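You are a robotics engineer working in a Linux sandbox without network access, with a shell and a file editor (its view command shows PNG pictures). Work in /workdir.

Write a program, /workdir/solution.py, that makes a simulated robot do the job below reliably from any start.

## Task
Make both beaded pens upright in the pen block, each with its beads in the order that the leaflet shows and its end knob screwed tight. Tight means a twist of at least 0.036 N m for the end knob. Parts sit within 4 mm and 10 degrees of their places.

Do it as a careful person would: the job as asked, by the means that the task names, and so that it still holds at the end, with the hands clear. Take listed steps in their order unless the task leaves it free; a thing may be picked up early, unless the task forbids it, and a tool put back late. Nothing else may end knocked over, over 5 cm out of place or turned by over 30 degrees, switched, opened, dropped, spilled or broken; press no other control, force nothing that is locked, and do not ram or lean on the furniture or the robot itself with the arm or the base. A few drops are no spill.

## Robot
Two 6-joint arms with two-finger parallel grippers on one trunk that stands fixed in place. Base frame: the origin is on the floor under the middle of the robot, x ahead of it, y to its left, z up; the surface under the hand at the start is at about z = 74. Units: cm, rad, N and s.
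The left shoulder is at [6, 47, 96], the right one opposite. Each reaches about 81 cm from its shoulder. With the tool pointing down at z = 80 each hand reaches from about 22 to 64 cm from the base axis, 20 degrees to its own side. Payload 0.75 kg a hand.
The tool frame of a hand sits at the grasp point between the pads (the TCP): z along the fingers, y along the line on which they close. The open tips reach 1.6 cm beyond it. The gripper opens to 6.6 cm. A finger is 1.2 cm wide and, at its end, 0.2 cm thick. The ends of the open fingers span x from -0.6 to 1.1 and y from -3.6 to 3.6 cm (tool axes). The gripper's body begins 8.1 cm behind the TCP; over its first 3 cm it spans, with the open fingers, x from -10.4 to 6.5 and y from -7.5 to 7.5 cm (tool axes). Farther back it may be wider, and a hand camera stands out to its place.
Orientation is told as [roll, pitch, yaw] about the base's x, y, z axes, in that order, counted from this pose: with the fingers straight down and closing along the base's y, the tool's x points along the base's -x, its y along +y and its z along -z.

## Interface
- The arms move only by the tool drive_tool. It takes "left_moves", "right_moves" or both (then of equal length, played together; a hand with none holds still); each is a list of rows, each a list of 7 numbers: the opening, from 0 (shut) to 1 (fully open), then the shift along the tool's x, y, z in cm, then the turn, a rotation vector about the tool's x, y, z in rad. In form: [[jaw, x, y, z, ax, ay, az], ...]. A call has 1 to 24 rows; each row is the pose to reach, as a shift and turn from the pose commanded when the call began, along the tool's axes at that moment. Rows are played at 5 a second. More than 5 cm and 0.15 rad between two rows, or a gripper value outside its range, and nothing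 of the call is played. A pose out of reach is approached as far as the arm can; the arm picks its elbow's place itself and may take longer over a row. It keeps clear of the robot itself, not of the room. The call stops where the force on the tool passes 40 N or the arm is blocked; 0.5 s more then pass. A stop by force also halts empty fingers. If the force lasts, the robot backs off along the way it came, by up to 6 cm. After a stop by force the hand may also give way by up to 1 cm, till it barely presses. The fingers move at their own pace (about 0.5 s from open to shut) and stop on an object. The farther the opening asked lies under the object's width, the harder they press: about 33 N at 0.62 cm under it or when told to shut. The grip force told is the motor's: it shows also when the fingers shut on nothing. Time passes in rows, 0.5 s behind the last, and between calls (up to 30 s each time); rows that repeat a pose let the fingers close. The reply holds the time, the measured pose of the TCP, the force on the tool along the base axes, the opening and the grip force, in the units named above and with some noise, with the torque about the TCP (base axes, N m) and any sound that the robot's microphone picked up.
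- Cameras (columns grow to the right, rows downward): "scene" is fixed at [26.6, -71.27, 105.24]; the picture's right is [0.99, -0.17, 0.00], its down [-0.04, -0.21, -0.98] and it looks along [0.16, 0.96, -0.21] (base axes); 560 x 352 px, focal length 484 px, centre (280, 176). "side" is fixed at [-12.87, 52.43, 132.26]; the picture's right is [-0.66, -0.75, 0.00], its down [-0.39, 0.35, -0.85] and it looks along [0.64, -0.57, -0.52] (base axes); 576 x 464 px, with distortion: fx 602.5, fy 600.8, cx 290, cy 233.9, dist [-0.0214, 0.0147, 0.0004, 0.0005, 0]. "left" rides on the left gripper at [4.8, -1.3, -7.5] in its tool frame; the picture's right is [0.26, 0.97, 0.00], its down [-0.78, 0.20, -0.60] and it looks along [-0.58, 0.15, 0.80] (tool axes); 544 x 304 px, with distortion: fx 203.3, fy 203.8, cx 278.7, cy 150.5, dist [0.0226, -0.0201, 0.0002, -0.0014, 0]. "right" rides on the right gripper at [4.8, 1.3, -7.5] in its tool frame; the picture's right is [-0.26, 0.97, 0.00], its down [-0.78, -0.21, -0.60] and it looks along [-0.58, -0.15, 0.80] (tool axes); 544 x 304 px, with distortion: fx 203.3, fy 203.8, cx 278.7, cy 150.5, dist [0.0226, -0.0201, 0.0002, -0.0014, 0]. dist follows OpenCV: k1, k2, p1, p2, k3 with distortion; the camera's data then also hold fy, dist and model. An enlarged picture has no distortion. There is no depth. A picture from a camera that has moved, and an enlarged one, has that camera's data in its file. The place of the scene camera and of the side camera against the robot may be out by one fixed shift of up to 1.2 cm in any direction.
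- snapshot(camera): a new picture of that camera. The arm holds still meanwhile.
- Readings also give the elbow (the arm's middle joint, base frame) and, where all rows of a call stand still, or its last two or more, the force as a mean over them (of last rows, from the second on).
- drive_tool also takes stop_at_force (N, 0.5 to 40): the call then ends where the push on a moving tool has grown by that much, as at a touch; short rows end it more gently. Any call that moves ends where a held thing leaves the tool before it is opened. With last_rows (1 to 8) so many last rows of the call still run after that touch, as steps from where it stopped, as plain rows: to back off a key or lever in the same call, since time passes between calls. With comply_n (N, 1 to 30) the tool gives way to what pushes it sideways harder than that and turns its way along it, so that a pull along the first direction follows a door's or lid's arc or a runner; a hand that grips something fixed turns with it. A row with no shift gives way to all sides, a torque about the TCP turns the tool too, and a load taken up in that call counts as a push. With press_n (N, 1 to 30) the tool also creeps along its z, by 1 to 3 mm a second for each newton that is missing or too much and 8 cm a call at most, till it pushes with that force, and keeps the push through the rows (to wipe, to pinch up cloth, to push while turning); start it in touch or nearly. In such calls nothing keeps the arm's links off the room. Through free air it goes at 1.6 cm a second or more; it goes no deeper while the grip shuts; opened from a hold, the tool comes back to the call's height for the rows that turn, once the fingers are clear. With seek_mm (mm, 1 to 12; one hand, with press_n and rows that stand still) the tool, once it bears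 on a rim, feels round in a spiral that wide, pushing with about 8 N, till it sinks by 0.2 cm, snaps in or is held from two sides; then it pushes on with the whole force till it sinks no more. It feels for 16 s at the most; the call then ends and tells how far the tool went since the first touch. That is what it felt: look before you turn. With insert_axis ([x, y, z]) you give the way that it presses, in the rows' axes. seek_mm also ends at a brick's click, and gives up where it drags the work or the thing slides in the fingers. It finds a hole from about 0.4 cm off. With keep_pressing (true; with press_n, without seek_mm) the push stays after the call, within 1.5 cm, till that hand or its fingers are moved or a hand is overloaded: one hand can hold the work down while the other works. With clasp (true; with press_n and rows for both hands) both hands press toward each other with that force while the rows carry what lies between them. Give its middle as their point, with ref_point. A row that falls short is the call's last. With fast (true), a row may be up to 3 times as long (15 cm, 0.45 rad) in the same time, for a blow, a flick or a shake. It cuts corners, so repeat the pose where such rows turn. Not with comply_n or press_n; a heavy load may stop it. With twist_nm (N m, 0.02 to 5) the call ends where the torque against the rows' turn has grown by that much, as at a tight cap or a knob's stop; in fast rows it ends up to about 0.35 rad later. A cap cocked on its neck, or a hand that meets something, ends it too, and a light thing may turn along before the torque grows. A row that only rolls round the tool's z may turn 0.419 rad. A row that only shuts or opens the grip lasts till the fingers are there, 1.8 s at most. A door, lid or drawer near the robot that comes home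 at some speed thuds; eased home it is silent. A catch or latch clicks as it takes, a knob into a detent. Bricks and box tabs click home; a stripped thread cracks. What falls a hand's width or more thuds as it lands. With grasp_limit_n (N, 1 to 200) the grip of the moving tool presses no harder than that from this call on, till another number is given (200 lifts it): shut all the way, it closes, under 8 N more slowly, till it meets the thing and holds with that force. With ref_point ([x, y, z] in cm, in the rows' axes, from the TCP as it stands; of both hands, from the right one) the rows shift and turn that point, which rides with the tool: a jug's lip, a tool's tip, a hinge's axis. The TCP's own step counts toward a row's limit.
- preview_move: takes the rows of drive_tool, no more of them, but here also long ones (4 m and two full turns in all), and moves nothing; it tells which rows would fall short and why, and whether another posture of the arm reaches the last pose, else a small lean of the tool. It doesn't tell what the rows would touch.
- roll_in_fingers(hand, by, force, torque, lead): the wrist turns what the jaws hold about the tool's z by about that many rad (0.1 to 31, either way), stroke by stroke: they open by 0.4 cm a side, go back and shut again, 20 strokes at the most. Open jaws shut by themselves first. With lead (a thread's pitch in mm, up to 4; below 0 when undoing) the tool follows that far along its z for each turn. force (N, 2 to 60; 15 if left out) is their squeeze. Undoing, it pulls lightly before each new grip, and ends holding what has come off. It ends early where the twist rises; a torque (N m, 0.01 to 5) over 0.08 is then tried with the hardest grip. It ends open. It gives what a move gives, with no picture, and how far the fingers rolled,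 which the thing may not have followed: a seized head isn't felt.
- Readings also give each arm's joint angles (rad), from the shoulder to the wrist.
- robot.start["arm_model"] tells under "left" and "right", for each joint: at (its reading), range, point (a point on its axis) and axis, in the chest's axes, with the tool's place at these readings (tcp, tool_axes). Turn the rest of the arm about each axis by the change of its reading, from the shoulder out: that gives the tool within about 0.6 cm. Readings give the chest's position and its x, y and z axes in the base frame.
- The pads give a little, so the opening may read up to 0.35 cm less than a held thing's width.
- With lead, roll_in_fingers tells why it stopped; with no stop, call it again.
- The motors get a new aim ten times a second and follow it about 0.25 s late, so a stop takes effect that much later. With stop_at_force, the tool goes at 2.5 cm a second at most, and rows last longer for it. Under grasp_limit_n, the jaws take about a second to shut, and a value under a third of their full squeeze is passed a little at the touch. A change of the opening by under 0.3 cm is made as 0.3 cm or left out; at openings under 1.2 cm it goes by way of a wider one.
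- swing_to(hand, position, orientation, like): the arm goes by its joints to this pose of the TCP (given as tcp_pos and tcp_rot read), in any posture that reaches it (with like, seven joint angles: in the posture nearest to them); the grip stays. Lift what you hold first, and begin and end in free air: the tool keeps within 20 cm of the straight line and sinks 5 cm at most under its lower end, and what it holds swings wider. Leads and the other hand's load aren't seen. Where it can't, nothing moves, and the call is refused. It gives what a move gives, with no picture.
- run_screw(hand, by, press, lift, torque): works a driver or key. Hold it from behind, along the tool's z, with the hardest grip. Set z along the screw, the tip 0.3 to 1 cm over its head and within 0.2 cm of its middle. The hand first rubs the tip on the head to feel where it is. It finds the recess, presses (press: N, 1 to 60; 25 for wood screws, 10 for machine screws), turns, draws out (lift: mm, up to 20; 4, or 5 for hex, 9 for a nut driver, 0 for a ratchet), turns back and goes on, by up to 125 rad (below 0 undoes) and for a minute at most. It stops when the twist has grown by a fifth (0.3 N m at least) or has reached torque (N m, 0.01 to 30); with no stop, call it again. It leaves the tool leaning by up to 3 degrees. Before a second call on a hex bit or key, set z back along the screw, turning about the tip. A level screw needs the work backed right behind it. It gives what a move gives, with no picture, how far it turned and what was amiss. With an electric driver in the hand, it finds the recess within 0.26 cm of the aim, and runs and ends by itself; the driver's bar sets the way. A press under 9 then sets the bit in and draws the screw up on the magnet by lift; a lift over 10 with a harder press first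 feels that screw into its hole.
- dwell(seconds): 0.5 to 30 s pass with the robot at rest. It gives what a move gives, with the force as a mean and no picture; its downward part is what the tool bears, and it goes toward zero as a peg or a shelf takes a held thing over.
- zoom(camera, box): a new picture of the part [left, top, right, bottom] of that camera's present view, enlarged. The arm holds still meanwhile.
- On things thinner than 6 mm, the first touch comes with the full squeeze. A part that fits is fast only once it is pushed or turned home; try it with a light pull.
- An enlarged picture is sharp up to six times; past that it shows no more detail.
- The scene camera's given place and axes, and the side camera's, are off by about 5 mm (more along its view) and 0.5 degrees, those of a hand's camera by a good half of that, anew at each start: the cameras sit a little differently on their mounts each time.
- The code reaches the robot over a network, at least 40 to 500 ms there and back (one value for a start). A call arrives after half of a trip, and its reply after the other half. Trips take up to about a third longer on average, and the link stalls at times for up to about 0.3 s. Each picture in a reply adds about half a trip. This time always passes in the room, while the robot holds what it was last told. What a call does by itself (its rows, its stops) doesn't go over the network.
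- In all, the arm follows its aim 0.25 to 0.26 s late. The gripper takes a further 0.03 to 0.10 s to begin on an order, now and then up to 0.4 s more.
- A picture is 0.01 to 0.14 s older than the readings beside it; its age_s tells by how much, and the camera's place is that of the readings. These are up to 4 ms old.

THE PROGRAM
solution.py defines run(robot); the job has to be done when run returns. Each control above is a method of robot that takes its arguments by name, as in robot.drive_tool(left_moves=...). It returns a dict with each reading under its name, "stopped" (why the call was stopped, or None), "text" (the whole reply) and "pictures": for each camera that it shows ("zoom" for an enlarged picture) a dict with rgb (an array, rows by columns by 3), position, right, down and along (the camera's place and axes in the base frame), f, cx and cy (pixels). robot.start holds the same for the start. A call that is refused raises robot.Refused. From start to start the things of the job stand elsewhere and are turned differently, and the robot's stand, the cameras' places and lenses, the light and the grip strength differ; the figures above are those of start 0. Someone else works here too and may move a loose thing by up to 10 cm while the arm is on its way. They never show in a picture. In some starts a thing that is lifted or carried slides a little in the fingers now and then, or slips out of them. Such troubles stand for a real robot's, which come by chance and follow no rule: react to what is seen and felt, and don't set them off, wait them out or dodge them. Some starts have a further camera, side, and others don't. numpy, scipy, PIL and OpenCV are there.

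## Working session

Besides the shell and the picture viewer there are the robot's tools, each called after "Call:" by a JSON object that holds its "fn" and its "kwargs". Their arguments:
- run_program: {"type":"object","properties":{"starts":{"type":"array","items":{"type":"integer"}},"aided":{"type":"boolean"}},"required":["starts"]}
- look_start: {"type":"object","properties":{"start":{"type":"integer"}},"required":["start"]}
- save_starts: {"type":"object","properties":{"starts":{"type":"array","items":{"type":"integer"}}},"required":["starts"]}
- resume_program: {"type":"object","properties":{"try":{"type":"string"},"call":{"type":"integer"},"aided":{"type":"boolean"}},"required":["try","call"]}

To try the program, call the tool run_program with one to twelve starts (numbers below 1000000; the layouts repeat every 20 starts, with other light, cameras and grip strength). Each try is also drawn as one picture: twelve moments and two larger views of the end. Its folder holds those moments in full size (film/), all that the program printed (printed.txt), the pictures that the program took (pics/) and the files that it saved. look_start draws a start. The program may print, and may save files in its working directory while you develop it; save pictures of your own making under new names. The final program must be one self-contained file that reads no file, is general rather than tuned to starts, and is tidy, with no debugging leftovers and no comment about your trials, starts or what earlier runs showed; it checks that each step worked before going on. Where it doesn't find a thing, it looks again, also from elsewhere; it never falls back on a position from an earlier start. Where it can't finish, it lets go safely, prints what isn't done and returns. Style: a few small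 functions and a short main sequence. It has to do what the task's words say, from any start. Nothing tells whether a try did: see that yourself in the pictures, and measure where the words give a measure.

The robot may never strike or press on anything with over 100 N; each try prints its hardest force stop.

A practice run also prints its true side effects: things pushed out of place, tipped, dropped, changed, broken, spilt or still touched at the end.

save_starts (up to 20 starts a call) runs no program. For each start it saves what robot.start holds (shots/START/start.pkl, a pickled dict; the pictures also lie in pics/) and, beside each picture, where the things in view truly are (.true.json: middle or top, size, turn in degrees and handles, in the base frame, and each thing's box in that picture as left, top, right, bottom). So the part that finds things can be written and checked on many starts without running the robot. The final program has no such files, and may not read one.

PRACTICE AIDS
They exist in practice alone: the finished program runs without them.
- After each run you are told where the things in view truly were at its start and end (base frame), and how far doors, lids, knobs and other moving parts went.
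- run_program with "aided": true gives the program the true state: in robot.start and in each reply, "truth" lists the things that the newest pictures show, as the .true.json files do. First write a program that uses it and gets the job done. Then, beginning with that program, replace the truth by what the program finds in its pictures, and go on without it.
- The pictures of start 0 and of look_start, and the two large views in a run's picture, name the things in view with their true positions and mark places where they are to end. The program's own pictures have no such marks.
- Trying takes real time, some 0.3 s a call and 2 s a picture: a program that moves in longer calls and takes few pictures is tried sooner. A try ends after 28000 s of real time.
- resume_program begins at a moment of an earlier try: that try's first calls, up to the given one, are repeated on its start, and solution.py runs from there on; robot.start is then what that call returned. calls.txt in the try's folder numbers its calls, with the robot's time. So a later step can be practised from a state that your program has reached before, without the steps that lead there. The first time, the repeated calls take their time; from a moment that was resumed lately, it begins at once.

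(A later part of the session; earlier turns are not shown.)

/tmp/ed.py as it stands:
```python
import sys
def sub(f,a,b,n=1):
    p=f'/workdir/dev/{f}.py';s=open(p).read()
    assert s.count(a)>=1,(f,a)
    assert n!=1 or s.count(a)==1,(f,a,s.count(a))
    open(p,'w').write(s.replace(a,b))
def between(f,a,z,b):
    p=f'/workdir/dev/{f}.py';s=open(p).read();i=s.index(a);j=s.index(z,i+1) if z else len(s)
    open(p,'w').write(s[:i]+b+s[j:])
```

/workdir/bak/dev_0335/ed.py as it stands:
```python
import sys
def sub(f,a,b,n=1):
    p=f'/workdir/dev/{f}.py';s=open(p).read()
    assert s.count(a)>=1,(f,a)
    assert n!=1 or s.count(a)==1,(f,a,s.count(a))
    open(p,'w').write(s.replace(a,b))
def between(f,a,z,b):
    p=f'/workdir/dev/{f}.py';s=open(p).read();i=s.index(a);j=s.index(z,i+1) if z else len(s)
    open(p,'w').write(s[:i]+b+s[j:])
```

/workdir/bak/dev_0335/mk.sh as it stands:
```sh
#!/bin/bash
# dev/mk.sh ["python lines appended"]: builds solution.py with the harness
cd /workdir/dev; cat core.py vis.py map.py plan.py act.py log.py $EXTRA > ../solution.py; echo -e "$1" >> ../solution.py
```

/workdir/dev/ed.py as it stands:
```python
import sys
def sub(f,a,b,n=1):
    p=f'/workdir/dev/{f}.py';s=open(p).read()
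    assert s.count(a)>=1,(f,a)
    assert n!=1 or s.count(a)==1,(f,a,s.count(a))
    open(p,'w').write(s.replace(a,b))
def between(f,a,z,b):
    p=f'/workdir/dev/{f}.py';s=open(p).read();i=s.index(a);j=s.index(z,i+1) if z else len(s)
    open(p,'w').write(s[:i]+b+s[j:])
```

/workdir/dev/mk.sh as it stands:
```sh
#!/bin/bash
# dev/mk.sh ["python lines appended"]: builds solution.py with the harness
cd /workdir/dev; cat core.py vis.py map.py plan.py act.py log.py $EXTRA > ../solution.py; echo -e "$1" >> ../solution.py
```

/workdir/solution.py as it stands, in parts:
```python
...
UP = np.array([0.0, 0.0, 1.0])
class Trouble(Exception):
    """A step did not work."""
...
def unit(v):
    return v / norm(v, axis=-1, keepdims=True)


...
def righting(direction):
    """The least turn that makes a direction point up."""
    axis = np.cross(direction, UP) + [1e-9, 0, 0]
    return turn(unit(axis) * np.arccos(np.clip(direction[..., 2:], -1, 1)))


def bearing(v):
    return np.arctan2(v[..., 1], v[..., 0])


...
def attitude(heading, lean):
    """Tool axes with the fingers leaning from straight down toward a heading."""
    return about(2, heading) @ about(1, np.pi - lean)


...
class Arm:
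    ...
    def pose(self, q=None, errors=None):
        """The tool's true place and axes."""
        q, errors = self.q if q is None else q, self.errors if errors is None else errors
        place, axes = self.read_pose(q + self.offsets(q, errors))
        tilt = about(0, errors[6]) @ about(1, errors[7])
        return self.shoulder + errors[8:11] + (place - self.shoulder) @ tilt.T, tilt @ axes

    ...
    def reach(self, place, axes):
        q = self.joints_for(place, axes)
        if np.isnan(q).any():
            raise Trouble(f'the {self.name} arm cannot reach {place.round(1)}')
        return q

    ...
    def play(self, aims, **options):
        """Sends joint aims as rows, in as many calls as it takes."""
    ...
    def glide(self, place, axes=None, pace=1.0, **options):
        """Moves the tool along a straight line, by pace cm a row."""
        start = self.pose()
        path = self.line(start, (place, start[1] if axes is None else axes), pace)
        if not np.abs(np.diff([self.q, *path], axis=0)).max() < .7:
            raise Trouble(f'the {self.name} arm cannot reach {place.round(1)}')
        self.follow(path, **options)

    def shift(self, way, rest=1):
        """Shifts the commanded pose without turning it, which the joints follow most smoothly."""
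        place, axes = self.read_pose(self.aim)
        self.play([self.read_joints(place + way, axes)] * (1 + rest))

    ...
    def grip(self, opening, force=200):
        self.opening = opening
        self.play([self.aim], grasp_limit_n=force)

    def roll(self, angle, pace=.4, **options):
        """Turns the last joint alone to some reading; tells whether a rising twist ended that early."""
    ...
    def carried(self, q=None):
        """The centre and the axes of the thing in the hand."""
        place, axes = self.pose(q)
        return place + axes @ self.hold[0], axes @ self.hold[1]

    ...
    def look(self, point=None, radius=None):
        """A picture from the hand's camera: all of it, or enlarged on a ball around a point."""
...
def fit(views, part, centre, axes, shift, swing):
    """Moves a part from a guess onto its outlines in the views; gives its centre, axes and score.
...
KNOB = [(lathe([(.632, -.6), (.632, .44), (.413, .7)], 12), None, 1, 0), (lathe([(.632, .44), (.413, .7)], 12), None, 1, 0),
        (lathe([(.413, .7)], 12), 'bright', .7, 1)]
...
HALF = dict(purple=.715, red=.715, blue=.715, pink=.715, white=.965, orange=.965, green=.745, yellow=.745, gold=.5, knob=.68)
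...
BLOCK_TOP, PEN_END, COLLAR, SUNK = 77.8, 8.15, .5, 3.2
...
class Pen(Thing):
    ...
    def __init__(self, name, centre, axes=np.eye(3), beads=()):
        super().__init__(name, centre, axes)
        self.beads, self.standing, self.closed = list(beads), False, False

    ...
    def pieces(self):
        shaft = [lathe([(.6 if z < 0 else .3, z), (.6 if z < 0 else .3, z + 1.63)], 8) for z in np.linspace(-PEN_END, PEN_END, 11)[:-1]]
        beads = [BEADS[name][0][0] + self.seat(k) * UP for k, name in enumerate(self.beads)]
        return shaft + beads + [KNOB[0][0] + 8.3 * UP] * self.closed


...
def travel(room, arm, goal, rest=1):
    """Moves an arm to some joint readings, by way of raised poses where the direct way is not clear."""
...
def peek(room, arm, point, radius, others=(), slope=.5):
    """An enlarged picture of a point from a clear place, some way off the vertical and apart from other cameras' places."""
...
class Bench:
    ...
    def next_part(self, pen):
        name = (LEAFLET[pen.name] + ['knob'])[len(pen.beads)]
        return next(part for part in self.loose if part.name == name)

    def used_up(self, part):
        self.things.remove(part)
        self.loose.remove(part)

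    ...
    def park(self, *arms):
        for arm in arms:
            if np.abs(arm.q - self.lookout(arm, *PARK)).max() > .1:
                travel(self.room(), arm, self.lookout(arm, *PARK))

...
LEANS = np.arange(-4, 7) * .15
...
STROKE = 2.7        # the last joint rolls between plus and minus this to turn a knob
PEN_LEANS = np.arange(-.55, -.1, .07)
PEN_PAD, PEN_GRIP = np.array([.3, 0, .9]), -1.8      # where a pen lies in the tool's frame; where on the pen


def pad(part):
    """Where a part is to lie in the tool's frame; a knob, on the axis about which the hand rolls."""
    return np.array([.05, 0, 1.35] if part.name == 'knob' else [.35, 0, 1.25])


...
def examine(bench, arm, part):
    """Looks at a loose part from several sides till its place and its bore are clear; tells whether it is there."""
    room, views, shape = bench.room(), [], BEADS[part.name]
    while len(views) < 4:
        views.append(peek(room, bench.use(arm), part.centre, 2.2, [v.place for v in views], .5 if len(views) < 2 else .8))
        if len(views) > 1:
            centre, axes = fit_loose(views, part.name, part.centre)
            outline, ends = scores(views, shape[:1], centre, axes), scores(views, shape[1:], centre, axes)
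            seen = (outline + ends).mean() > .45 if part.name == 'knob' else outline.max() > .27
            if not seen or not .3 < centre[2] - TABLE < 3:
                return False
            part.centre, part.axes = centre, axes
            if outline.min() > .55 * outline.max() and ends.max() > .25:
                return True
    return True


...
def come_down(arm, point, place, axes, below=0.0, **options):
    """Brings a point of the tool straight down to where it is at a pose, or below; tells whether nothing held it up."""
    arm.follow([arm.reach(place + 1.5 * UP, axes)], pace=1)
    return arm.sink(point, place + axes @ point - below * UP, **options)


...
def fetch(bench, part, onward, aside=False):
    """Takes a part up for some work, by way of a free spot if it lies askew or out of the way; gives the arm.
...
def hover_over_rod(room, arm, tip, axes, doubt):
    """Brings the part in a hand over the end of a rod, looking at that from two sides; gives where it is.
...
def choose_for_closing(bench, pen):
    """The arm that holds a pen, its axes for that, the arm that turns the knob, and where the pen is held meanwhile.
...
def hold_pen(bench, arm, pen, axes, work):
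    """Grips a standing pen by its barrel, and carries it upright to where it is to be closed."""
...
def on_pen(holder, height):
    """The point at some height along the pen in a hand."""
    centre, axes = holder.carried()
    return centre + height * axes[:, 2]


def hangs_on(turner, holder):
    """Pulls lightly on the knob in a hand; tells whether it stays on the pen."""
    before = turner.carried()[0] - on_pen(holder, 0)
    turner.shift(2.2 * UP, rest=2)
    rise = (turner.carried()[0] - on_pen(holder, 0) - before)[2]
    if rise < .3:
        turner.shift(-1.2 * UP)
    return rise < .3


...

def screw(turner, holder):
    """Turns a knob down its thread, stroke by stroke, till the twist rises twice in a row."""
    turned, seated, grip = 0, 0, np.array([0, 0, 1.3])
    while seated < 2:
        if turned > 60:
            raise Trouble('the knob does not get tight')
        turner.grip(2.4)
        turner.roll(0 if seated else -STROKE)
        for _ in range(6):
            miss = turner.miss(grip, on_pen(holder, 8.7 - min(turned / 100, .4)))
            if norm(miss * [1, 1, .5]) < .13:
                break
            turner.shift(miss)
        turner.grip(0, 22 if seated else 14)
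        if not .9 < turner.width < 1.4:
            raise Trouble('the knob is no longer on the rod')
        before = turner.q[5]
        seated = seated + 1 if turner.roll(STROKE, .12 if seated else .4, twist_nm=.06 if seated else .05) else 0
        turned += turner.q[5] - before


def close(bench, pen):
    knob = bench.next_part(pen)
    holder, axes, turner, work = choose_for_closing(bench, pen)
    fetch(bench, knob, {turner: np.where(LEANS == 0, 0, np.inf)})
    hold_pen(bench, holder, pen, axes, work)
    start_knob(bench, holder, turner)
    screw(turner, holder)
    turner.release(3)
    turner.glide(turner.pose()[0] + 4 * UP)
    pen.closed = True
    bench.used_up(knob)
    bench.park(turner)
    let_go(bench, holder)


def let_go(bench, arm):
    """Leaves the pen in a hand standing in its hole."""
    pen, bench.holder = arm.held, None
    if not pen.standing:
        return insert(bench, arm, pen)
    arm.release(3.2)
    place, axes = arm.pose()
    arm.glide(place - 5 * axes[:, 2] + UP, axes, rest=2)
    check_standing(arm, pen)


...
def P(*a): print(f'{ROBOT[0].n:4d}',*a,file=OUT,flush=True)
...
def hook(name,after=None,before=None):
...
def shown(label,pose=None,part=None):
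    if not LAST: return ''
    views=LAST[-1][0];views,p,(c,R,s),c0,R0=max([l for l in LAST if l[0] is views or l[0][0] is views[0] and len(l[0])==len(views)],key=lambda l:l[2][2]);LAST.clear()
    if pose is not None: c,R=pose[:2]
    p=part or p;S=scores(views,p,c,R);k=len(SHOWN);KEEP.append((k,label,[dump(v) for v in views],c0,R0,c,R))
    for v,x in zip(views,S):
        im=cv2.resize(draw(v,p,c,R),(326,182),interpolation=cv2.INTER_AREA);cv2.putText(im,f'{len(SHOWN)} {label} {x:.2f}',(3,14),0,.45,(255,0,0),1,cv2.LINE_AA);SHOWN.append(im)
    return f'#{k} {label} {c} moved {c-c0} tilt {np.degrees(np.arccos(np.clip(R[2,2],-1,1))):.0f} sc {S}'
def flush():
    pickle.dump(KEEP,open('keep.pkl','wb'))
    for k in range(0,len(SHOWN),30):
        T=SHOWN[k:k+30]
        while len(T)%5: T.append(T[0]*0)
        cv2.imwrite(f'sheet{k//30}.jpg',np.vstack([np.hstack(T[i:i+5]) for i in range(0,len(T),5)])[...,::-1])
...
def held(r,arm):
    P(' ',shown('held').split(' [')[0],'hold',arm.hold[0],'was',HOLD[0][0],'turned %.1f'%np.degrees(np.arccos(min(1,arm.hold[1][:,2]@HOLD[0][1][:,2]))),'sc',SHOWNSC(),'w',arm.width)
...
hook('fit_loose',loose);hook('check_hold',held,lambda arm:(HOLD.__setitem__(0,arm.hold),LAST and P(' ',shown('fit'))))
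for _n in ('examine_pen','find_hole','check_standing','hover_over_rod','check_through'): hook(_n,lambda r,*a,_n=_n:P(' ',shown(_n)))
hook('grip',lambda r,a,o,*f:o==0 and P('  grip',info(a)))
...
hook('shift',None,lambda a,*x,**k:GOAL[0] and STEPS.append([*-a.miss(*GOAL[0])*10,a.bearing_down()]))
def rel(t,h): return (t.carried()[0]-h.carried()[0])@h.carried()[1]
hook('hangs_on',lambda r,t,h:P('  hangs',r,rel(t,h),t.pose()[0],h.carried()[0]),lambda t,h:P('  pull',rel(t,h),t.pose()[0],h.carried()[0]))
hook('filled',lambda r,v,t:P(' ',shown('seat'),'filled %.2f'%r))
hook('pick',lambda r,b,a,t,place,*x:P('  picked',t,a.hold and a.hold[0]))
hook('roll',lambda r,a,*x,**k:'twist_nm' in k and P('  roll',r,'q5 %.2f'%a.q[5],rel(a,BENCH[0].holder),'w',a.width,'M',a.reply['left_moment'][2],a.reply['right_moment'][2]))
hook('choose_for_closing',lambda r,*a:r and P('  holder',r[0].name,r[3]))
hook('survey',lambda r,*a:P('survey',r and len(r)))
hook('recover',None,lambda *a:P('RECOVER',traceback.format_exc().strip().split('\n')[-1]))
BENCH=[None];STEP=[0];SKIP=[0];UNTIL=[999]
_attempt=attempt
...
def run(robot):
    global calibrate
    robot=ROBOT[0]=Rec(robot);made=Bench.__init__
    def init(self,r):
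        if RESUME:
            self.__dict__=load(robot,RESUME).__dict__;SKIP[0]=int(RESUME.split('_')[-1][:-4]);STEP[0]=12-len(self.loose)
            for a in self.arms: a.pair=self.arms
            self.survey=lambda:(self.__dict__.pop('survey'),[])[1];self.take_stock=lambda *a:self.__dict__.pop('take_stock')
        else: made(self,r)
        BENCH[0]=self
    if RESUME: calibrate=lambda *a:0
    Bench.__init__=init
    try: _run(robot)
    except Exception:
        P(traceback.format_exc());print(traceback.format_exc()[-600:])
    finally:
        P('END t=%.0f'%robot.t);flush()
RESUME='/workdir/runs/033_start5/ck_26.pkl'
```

```bash
cd /workdir; cat > /tmp/e.py <<'EOF'
from ed import *
between('act','def hangs_on','def screw','''def stays_on(turner):
    """Draws the hand up with a light grip; tells whether the knob has stayed behind on the pen."""
    turner.grip(0, 9)
    try:
        turner.glide(turner.pose()[0] + 3 * UP, touching=True, rest=2)
    except Stopped:
        turner.play([turner.aim] * 3)
    return turner.width < .6


def measure_end(holder, point, height):
    """Corrects how the pen lies in a hand by where its point at some height was seen; gives its axes."""
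    place, tool = holder.pose()
    axes = righting(unit(point - on_pen(holder, PEN_GRIP))).T
    holder.hold = tool.T @ (point - height * axes[:, 2] - place), tool.T @ axes
    return axes


def straight_down(turner, holder, roll):
    """The tool's axes over the pen in the other hand, with the last joint at some reading."""
    over = on_pen(holder, 12)
    q = turner.reach(over, attitude(bearing(over - turner.shoulder), 0))
    return turner.pose(np.append(q[:5], roll))[1]


def start_knob(bench, holder, turner):
    """Sets the knob in a hand on the rod, and turns it till its thread has caught."""
    for _ in range(5):
        axes = straight_down(turner, holder, .2 - STROKE)
        tip = hover_over_rod(bench.room(), turner, on_pen(holder, PEN_END), axes, .12)
        axes, bore = measure_end(holder, tip, PEN_END) @ axes, turner.hold[0] - HALF['knob'] * turner.hold[1][:, 2]
        if not come_down(turner, bore, tip - axes @ bore, axes, .6, force=2.5):
            turner.roll(STROKE)
        if stays_on(turner):
            bench.used_up(turner.held)
            turner.held, holder.held.capped = None, True
            return
        turner.grip(0, 15)
    raise Trouble('the knob does not catch its thread')


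def reach_for_knob(bench, holder, turner):
    """Looks at the knob on a pen, and brings the open fingers down beside it."""
    turner.grip(2.4)
    axes, knob, room = straight_down(turner, holder, -STROKE), on_pen(holder, KNOB_HIGH), bench.room()
    over = knob + 3 * UP - axes @ KNOB_PAD
    views = [peek(room, turner, knob, 1.8, [over + axes @ turner.mount[0]], .7)]
    travel(room, turner, turner.reach(over, axes), rest=3)
    views.append(turner.look(knob, 1.6))
    centre, upright, score = fit(views, KNOB, knob, holder.carried()[1], [.3, .3, .2], [.02, .02, .25])
    if score < .45:
        raise Trouble(f'the knob is not to be seen on the {holder.held}')
    axes = measure_end(holder, centre, KNOB_HIGH) @ axes
    come_down(turner, KNOB_PAD, centre - axes @ KNOB_PAD, axes)


''')
between('act','def screw','def let_go','''def screw(turner, holder):
    """Turns a knob down its thread, stroke by stroke, till the twist rises twice in a row."""
    turned, seated = 0, 0
    while seated < 2:
        if turned > 60:
            raise Trouble('the knob does not get tight')
        for _ in range(6):
            miss = turner.miss(KNOB_PAD, on_pen(holder, KNOB_HIGH - min(turned / 100, .35)))
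            if norm(miss * [1, 1, .5]) < .13:
                break
            turner.shift(miss)
        turner.grip(0, 22 if seated else 14)
        if not .9 < turner.width < 1.4:
            raise Trouble('the knob is no longer on the rod')
        before = turner.q[5]
        seated = seated + 1 if turner.roll(STROKE, .12 if seated else .4, twist_nm=.06 if seated else .05) else 0
        turned += turner.q[5] - before
        turner.grip(2.4)
        if seated < 2:
            turner.roll(0 if seated else -STROKE)


def close(bench, pen):
    holder, axes, turner, work = choose_for_closing(bench, pen)
    if not pen.capped:
        fetch(bench, bench.next_part(pen), {turner: np.where(LEANS == 0, 0, np.inf)})
    hold_pen(bench, holder, pen, axes, work)
    if not pen.capped:
        start_knob(bench, holder, turner)
    reach_for_knob(bench, holder, turner)
    screw(turner, holder)
    pen.closed = True
    turner.glide(turner.pose()[0] + 4 * UP)
    bench.park(turner)
    let_go(bench, holder)


''')
sub('act',"return np.array([.05, 0, 1.35] if part.name == 'knob' else [.35, 0, 1.25])","return KNOB_PAD if part.name == 'knob' else BEAD_PAD")
sub('act',"where on the pen\n","where on the pen\nBEAD_PAD, KNOB_PAD = np.array([.35, 0, 1.25]), np.array([.05, 0, 1.35])\nKNOB_HIGH = 8.65    # where a knob sits along its pen as its thread catches\n")
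sub('plan',"self.beads, self.standing, self.closed = list(beads), False, False","self.beads, self.standing, self.capped, self.closed = list(beads), False, False, False")
sub('plan',"8.3 * UP] * self.closed","8.5 * UP] * self.capped")
sub('act',"(outline + ends).mean() > .45","(outline + ends).mean() > .52")
between('log',"hook('hangs_on'","hook('filled'","hook('stays_on',lambda r,t:P('  stays',r,t.pose()[0],t.width,BENCH[0].holder.carried()[0]),lambda t:P('  pull',rel(t,BENCH[0].holder),t.pose()[0],BENCH[0].holder.carried()[0]))\n")
sub('log',"def rel(t,h): return (t.carried()[0]-h.carried()[0])@h.carried()[1]","def rel(t,h): return ((t.carried()[0] if t.held else t.pose()[0]+t.pose()[1]@KNOB_PAD)-h.carried()[0])@h.carried()[1]")
sub('log',"'check_through'): hook","'check_through'): hook")
sub('log',"hook('choose_for_closing'","hook('measure_end',lambda r,h,p,z:P(' ',shown('end'),'pen tilt',r[:2,2]))\nhook('choose_for_closing'")
sub('log',"hook('recover',None,lambda *a:P('RECOVER',traceback.format_exc().strip().split('\\n')[-1]))","""ABORT=[99]
def recovering(*a):
    P('RECOVER',traceback.format_exc().strip().split('\\n')[-1]);ABORT[0]-=1
    if ABORT[0]<0: raise ValueError('abort')
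hook('recover',None,recovering)""")
sub('log',"            for a in self.arms: a.pair=self.arms\n","            for a in self.arms: a.pair=self.arms\n            for p in self.pens: p.__dict__.setdefault('capped',False)\n")
EOF
cp /tmp/e.py dev/_e.py; dev/py dev/_e.py; dev/mk.sh "RESUME='/workdir/runs/033_start5/ck_26.pkl';ABORT[0]=0"; cat dev/py; python3 -m py_compile solution.py
```

```text
#!/bin/bash
cd /workdir; OMP_NUM_THREADS=1 PYTHONDONTWRITEBYTECODE=1 PYTHONPATH=$PYTHONPATH:/workdir:/workdir/dev exec python "$@"
```

Call:
{"fn": "resume_program", "kwargs": {"try": "033_start5", "call": 536}}

```text
start 5: the program ran to its end; ended at 1481 s after 280 calls; force stops 0; side effects: none; picture: runs/041_start5/film.png
truly, at the start (base frame, cm): pen block middle [42.8, -10.8, 75.9], turned -89.0 degrees; round bead middle [48.9, -17.7, 74.7], turned 68.0 degrees; spacer bead middle [40.9, -22.4, 75.8], turned -90.0 degrees; large bead middle [30.6, -10.3, 75.0], turned -145.0 degrees; faceted bead middle [36.2, -4.4, 74.7], turned -131.0 degrees; round bead middle [32.3, -27.3, 74.7], turned 169.0 degrees; pen blank middle [43.4, 10.0, 76.2], turned -99.0 degrees; faceted bead middle [50.7, -26.2, 75.6], turned -122.0 degrees; round bead middle [35.3, -14.6, 74.7], turned -149.0 degrees; large bead middle [51.6, -9.4, 75.0], turned -140.0 degrees; spacer bead middle [50.9, -22.4, 75.8], turned -90.0 degrees; round bead middle [61.0, -25.7, 74.7], turned -78.0 degrees; pen blank middle [42.5, 4.4, 76.2], turned -99.0 degrees; end knob middle [29.4, -6.4, 74.7], turned 83.0 degrees; end knob middle [36.6, -8.4, 74.7], turned -83.0 degrees; pen rest middle [46.0, 6.7, 75.0], turned -99.0 degrees
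truly, at the end (base frame, cm):
```

```bash
cd /workdir; cat runs/041_start5/log.txt
```

```text
 536 == 26 t=0 close pink pen
 536   holder left None
 541   #0 knob [36.43 -8.33 74.74] moved [ 0.05 -0.1   0.06] tilt 0 sc [0.88 0.74] body [0.27 0.27]
 547   sunk True None n 4 -0.6 -1.8 14.2 -1.0 | -0.0 -0.7 8.4 -0.2 | 0.8 0.4 3.6 -1.0 | 1.2 0.6 3.3 -0.7 | end [0.86 0.12 0.82] f -0.8
 548   grip r [35.63 -8.04 76.07] lean 0.75 w 1.15 F [-3.9 -8.4  4.1]
 549   picked knob [0.29 0.   1.55]
 556   sunk True knob n 4 -0.5 -0.7 14.2 -1.0 | 0.4 0.5 8.7 0.1 | 1.7 1.0 3.7 -0.2 | 2.3 2.0 4.0 -1.0 | end [ 0.69 -0.46  0.94] f -2.0
 556   release knob [28.07  3.95 74.85] r [28.48  3.23 76.19] lean 0.74 w 1.15 F [3.4 4.4 1.1]
 562   #2 knob [28.02  3.88 74.75] moved [0.02 0.01 0.09] tilt 1 sc [0.74 0.75] body [0.23 0.24]
 568   sunk True None n 4 0.8 0.5 14.6 0.3 | 0.5 0.5 9.5 -0.6 | 1.2 2.5 7.1 -1.3 | 1.6 3.2 5.3 -0.7 | end [-0.29 -0.47 -1.04] f -2.7
 569   grip r [28.04  3.72 75.84] lean 0.01 w 1.21 F [3.5 8.8 2.6]
 570   picked knob [0.16 0.   1.1 ]
 583   grip l [41.95 -6.08 81.38] lean 1.35 w 1.05 F [-4.4  7.9  5.7]
 583   #4 fit [42.57 -6.52 82.76] moved [-0.15  0.32  0.  ] tilt 3 sc [0.86 0.76]
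 584   #6 held hold [-1.58  0.05  0.37] was [-1.51  0.    0.44] turned 0.6 sc 1.04 w 1.05
 589   #7 held hold [0.15 0.01 1.09] was [0.16 0.   1.1 ] turned 0.8 sc 0.91 w 1.21
 589   #8 hover_over_rod [42.38 -6.41 91.  ] moved [-0.4  -0.67  0.03] tilt 0 sc [0.81 0.74]
 589    pen tilt [-0.02  0.02]
 595   sunk False knob n 5 1.4 0.6 15.4 -2.3 | 1.2 0.7 9.0 -1.6 | 1.3 0.3 4.8 -1.7 | 1.8 0.5 3.4 2.1 | end [ 1.22 -0.08  3.43] f 3.4
 597   pull [-0.04 -0.06  8.51] [42.28 -6.6  92.45] [42.54 -6.65 82.86]
 598   grip r [42.28 -6.6  92.45] lean 0.04 w 1.21 F [ 0.6 -0.1  5.4]
 599 STOP stopped in row 6 (right hand): the held thing left the tool; the commanded pose is now the measured one
 600   stays True [42.21 -6.7  94.97] 0.0 [42.55 -6.73 83.02]
 606   #10 end [42.29 -6.61 91.58] moved [-0.06 -0.12 -0.08] tilt 2 sc [0.91 1.01] pen tilt [-0.03  0.01]
 613   sunk True None n 6 -0.5 -0.1 6.7 -7.7 | -0.3 0.1 5.1 -7.0 | 0.4 0.9 5.0 -5.4 | 0.0 0.3 1.3 -6.8 | end [-0.87 -0.36 -2.  ] f -6.4
 616   grip r [42.18 -6.61 93.11] lean 0.04 w 1.18 F [2.6 2.9 0.3]
 618   roll False q5 2.69 [ 0.06 -0.05  8.82] w 1.18 M -0.07 -0.02
 624   grip r [42.09 -6.72 92.86] lean 0.04 w 1.21 F [-4.9 -5.4  0.4]
 626   roll False q5 2.69 [-0.   -0.16  8.51] w 1.21 M -0.11 0.01
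 631   grip r [42.18 -6.61 92.82] lean 0.05 w 1.21 F [10.6 12.7  2.8]
 633   roll False q5 2.69 [-0.01 -0.09  8.45] w 1.21 M -0.1 -0.02
 637   grip r [42.22 -6.59 93.  ] lean 0.05 w 1.21 F [6.  6.9 1.9]
 639   roll False q5 2.69 [0.04 0.02 8.61] w 1.21 M 0.01 0.0
 649   grip r [42.34 -6.51 92.98] lean 0.05 w 1.12 F [-2.7 -3.   0.5]
 651   roll False q5 2.69 [0.08 0.21 8.69] w 1.12 M 0.03 -0.01
 661   grip r [42.21 -6.57 92.89] lean 0.05 w 1.12 F [-6.  -7.7 -0.3]
 663   roll False q5 2.69 [0.04 0.1  8.65] w 1.12 M -0.07 0.02
 673   grip r [42.23 -6.55 92.2 ] lean 0.05 w 1.18 F [5.2 6.9 1.7]
 674 STOP stopped in row 4 (right hand): the torque grew by the amount asked; the commanded pose is now the measured one
 674   roll True q5 -1.47 [0.01 0.08 7.98] w 1.18 M -0.03 -0.05
 678   grip r [42.17 -6.65 92.61] lean 0.05 w 1.15 F [-11.1 -11.5  -0.3]
 679 STOP stopped in row 3 (right hand): the torque grew by the amount asked; the commanded pose is now the measured one
 679   roll True q5 0.26 [-0.06 -0.    8.38] w 1.15 M -0.07 -0.09
 682   release pink pen [42.59 -6.74 82.88] l [42.03 -6.28 81.42] lean 1.36 w 1.05 F [-0.1  1.1  0.5]
 685   #12 check_standing [42.47 -6.62 82.86] moved [-0.12  0.12 -0.03] tilt 2 sc [0.92]
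 685 == 27 t=1234 close teal pen
 685   holder left None
 691   #13 knob [29.3  -6.32 74.75] moved [-0.08  0.04  0.11] tilt 1 sc [0.78 0.75] body [0.24 0.22]
 696   sunk True None n 3 0.4 -1.1 15.1 -1.4 | 0.1 -1.2 8.5 -2.3 | -0.1 -1.7 2.9 -1.6 | end [ 0.13 -1.12  0.7 ] f -0.8
 697   grip r [29.35 -6.24 76.16] lean 0.01 w 1.21 F [-4.6 -7.8  2.8]
 698   picked knob [-0.03  0.    1.41]
 711   grip l [ 42.19 -14.53  81.54] lean 1.15 w 1.05 F [-1.6  2.3  2.4]
 711   #15 fit [ 42.79 -14.78  82.75] moved [-0.11  0.06 -0.01] tilt 1 sc [0.76 0.79]
 712   #17 held hold [-1.42  0.01  0.04] was [-1.37  0.    0.1 ] turned 1.4 sc 0.59 w 1.05
 717   #18 held hold [-0.05 -0.01  1.39] was [-0.03  0.    1.41] turned 0.8 sc 0.99 w 1.21
 717   #19 hover_over_rod [ 42.71 -14.83  90.97] moved [0. 0. 0.] tilt 1 sc [0.67 0.69]
 717    pen tilt [-0.  0.]
 726   sunk True knob n 8 1.1 0.4 4.0 -0.1 | 1.1 0.3 4.0 1.9 | 1.3 0.5 2.8 1.3 | 1.2 0.3 1.8 2.1 | end [ 0.69 -0.12 -0.01] f 2.2
 726   pull [-0.   -0.03  8.21] [ 42.81 -14.87  92.45] [ 42.77 -14.87  82.84]
 727   grip r [ 42.8  -14.88  92.44] lean 0.02 w 1.21 F [3.5 1.5 5.5]
 728 STOP stopped in row 6 (right hand): the held thing left the tool; the commanded pose is now the measured one
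 729   stays True [ 42.88 -14.86  95.59] 0.0 [ 42.74 -14.89  82.86]
 734   #21 end [ 42.75 -14.92  91.44] moved [ 0.02 -0.05 -0.06] tilt 0 sc [0.88 1.  ] pen tilt [-0. -0.]
 739   sunk True None n 4 1.6 -0.4 14.4 -1.8 | 1.8 -0.4 8.3 -1.6 | 0.7 -1.5 4.0 -1.6 | -0.1 -0.1 3.1 -0.4 | end [0.  0.6 0.8] f -1.1
 740   grip r [ 42.69 -14.94  92.69] lean 0.00 w 1.21 F [-2.4 -2.8  1. ]
 742   roll False q5 2.69 [-0.   -0.01  8.51] w 1.21 M -0.04 -0.01
 751   grip r [ 42.69 -14.94  92.41] lean 0.01 w 1.21 F [ 0.4 -1.2  0.4]
 753   roll False q5 2.70 [-0.03  0.01  8.24] w 1.21 M 0.02 0.04
 759   grip r [ 42.64 -14.96  92.83] lean 0.01 w 1.18 F [-2.1 -1.6 -0.2]
 761   roll False q5 2.69 [0.02 0.03 8.7 ] w 1.18 M -0.1 0.03
 771   grip r [ 43.01 -14.76  92.95] lean 0.00 w 1.15 F [ 0.6 -0.4  3.7]
 773   roll False q5 2.69 [0.26 0.33 8.75] w 1.15 M -0.04 0.02
 781   grip r [ 42.72 -14.96  92.98] lean 0.02 w 1.12 F [-4.4 -3.7 -0.5]
 783   roll False q5 2.70 [ 0.06 -0.05  8.82] w 1.12 M 0.03 0.01
 789   grip r [ 42.77 -14.9   92.54] lean 0.01 w 1.18 F [4.5 5.7 1.8]
 791   roll False q5 2.69 [ 0.03 -0.1   8.34] w 1.18 M 0.0 -0.01
 795   grip r [ 42.74 -14.87  92.43] lean 0.01 w 1.21 F [3.7 3.2 3.7]
 797   roll False q5 2.69 [-0.01 -0.12  8.28] w 1.21 M -0.08 0.06
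 801   grip r [ 42.81 -14.95  92.38] lean 0.01 w 1.21 F [-1.  -0.5  1.4]
 802 STOP stopped in row 5 (right hand): the torque grew by the amount asked; the commanded pose is now the measured one
 802   roll True q5 -1.51 [ 0.04 -0.04  8.27] w 1.18 M 0.04 -0.07
 807   grip r [ 42.89 -14.86  92.54] lean 0.01 w 1.15 F [-10.5  -7.9   0.1]
 808 STOP stopped in row 3 (right hand): the torque grew by the amount asked; the commanded pose is now the measured one
 808   roll True q5 0.06 [0.15 0.06 8.44] w 1.15 M 0.07 -0.12
 811   release teal pen [ 42.75 -14.89  82.76] l [ 42.22 -14.59  81.54] lean 1.15 w 1.05 F [-0.2 -0.2  0.5]
 814   #23 check_standing [ 42.85 -14.81  82.77] moved [0.1  0.09 0.01] tilt 1 sc [0.93]
 816 END t=1481
```

View /workdir/runs/041_start5/film.png

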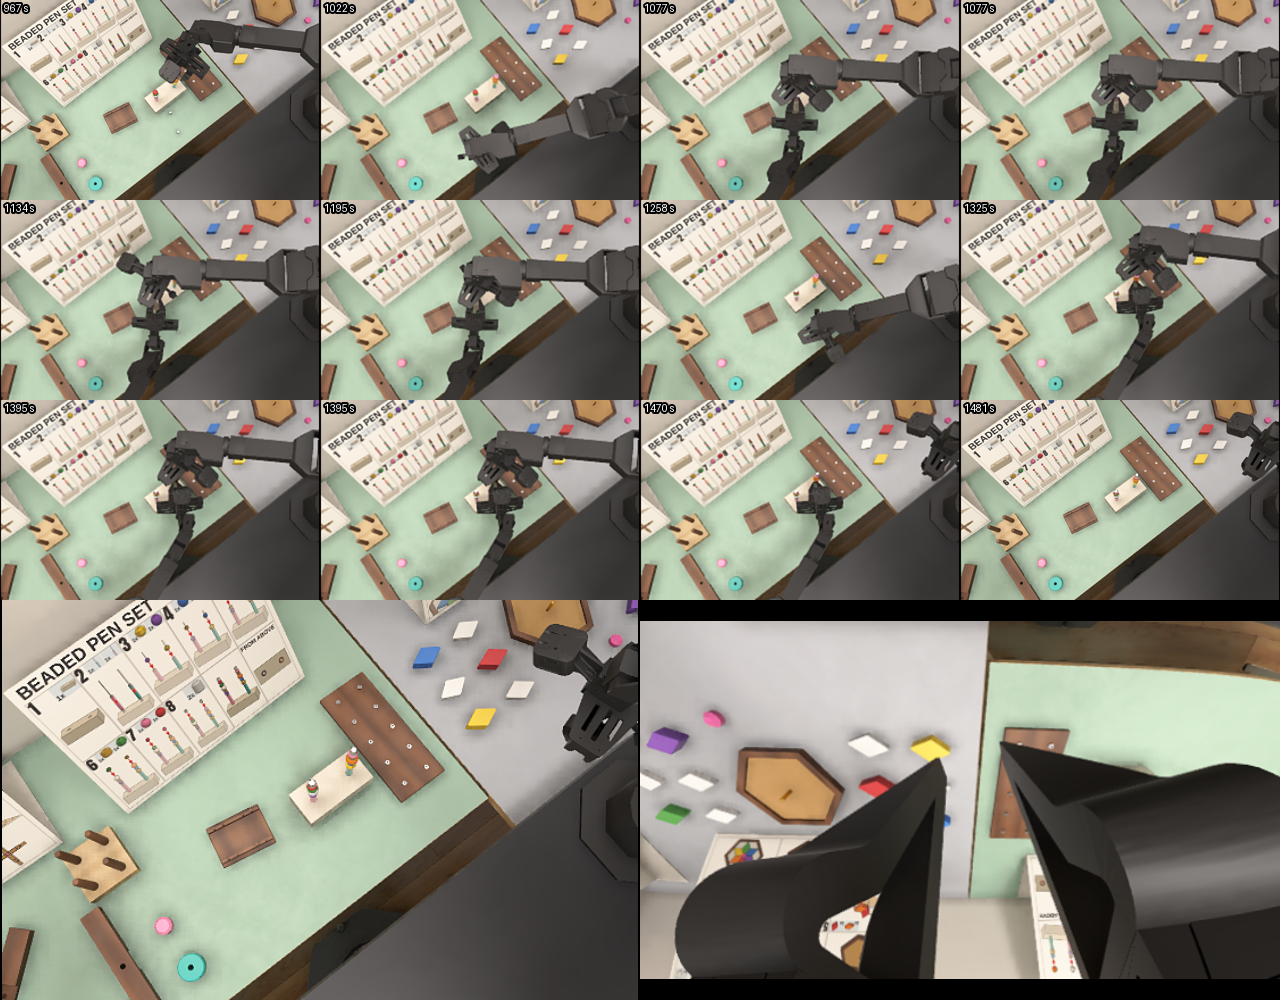

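View /workdir/runs/041_start5/sheet0.jpg

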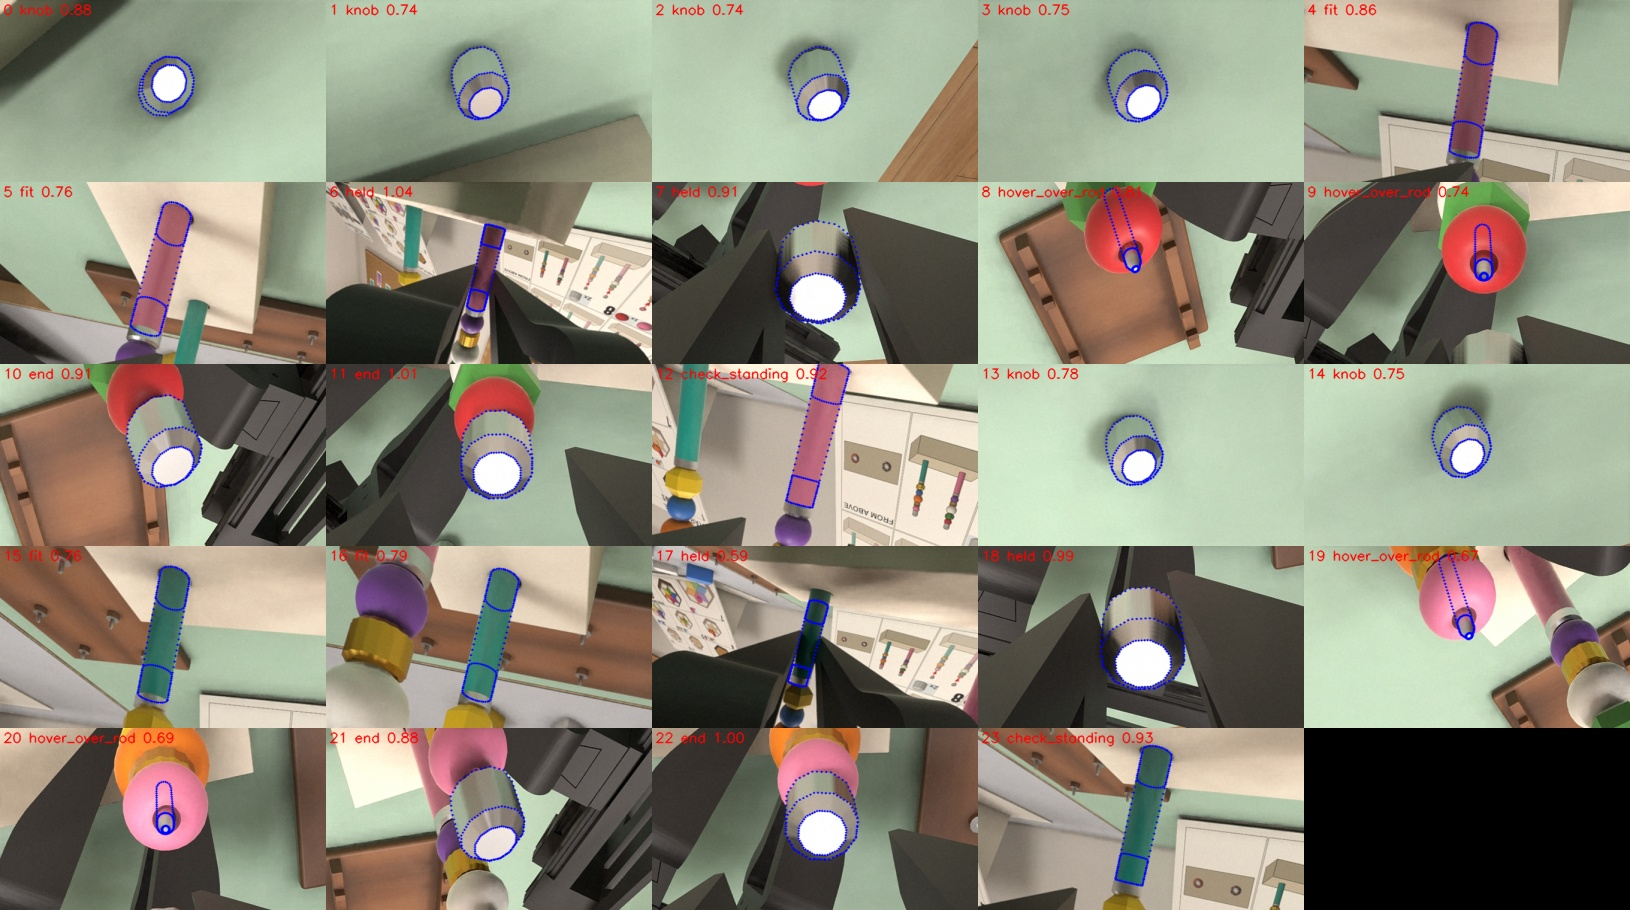

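```bash
cd /workdir; cat > dev/_e.py <<'EOF'
from ed import *
sub('act',"""        if not come_down(turner, bore, tip - axes @ bore, axes, .6, force=2.5):
            turner.roll(STROKE)
""","""        come_down(turner, bore, tip - axes @ bore, axes, .6, force=2.5)
        turner.roll(STROKE)
""")
sub('act',"""on_pen(holder, KNOB_HIGH - min(turned / 100, .35)))
            if norm(miss * [1, 1, .5]) < .13:""","""on_pen(holder, KNOB_LOW + .05))
            if norm(miss * [1, 1, .55]) < .16:""")
sub('act',"KNOB_HIGH = 8.65    # where a knob sits along its pen as its thread catches","KNOB_HIGH, KNOB_LOW = 8.65, 8.3     # where a knob sits along its pen as its thread catches, and when it is tight")
sub('act',"come_down(turner, KNOB_PAD, centre - axes @ KNOB_PAD, axes)","come_down(turner, KNOB_PAD, centre - axes @ KNOB_PAD, axes, .15)")
sub('log',"        P('END t=%.0f'%robot.t);flush()","        P('END t=%.0f cpu %.0f'%(robot.t,time.process_time()));flush();robot.snapshot(camera='scene')")
EOF
dev/py dev/_e.py; dev/mk.sh "ABORT[0]=3"; python3 -m py_compile solution.py; free -m
```

```text
               total        used        free      shared  buff/cache   available
Mem:            3984         305        3724          13         156        3679
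Swap:              0           0           0
```

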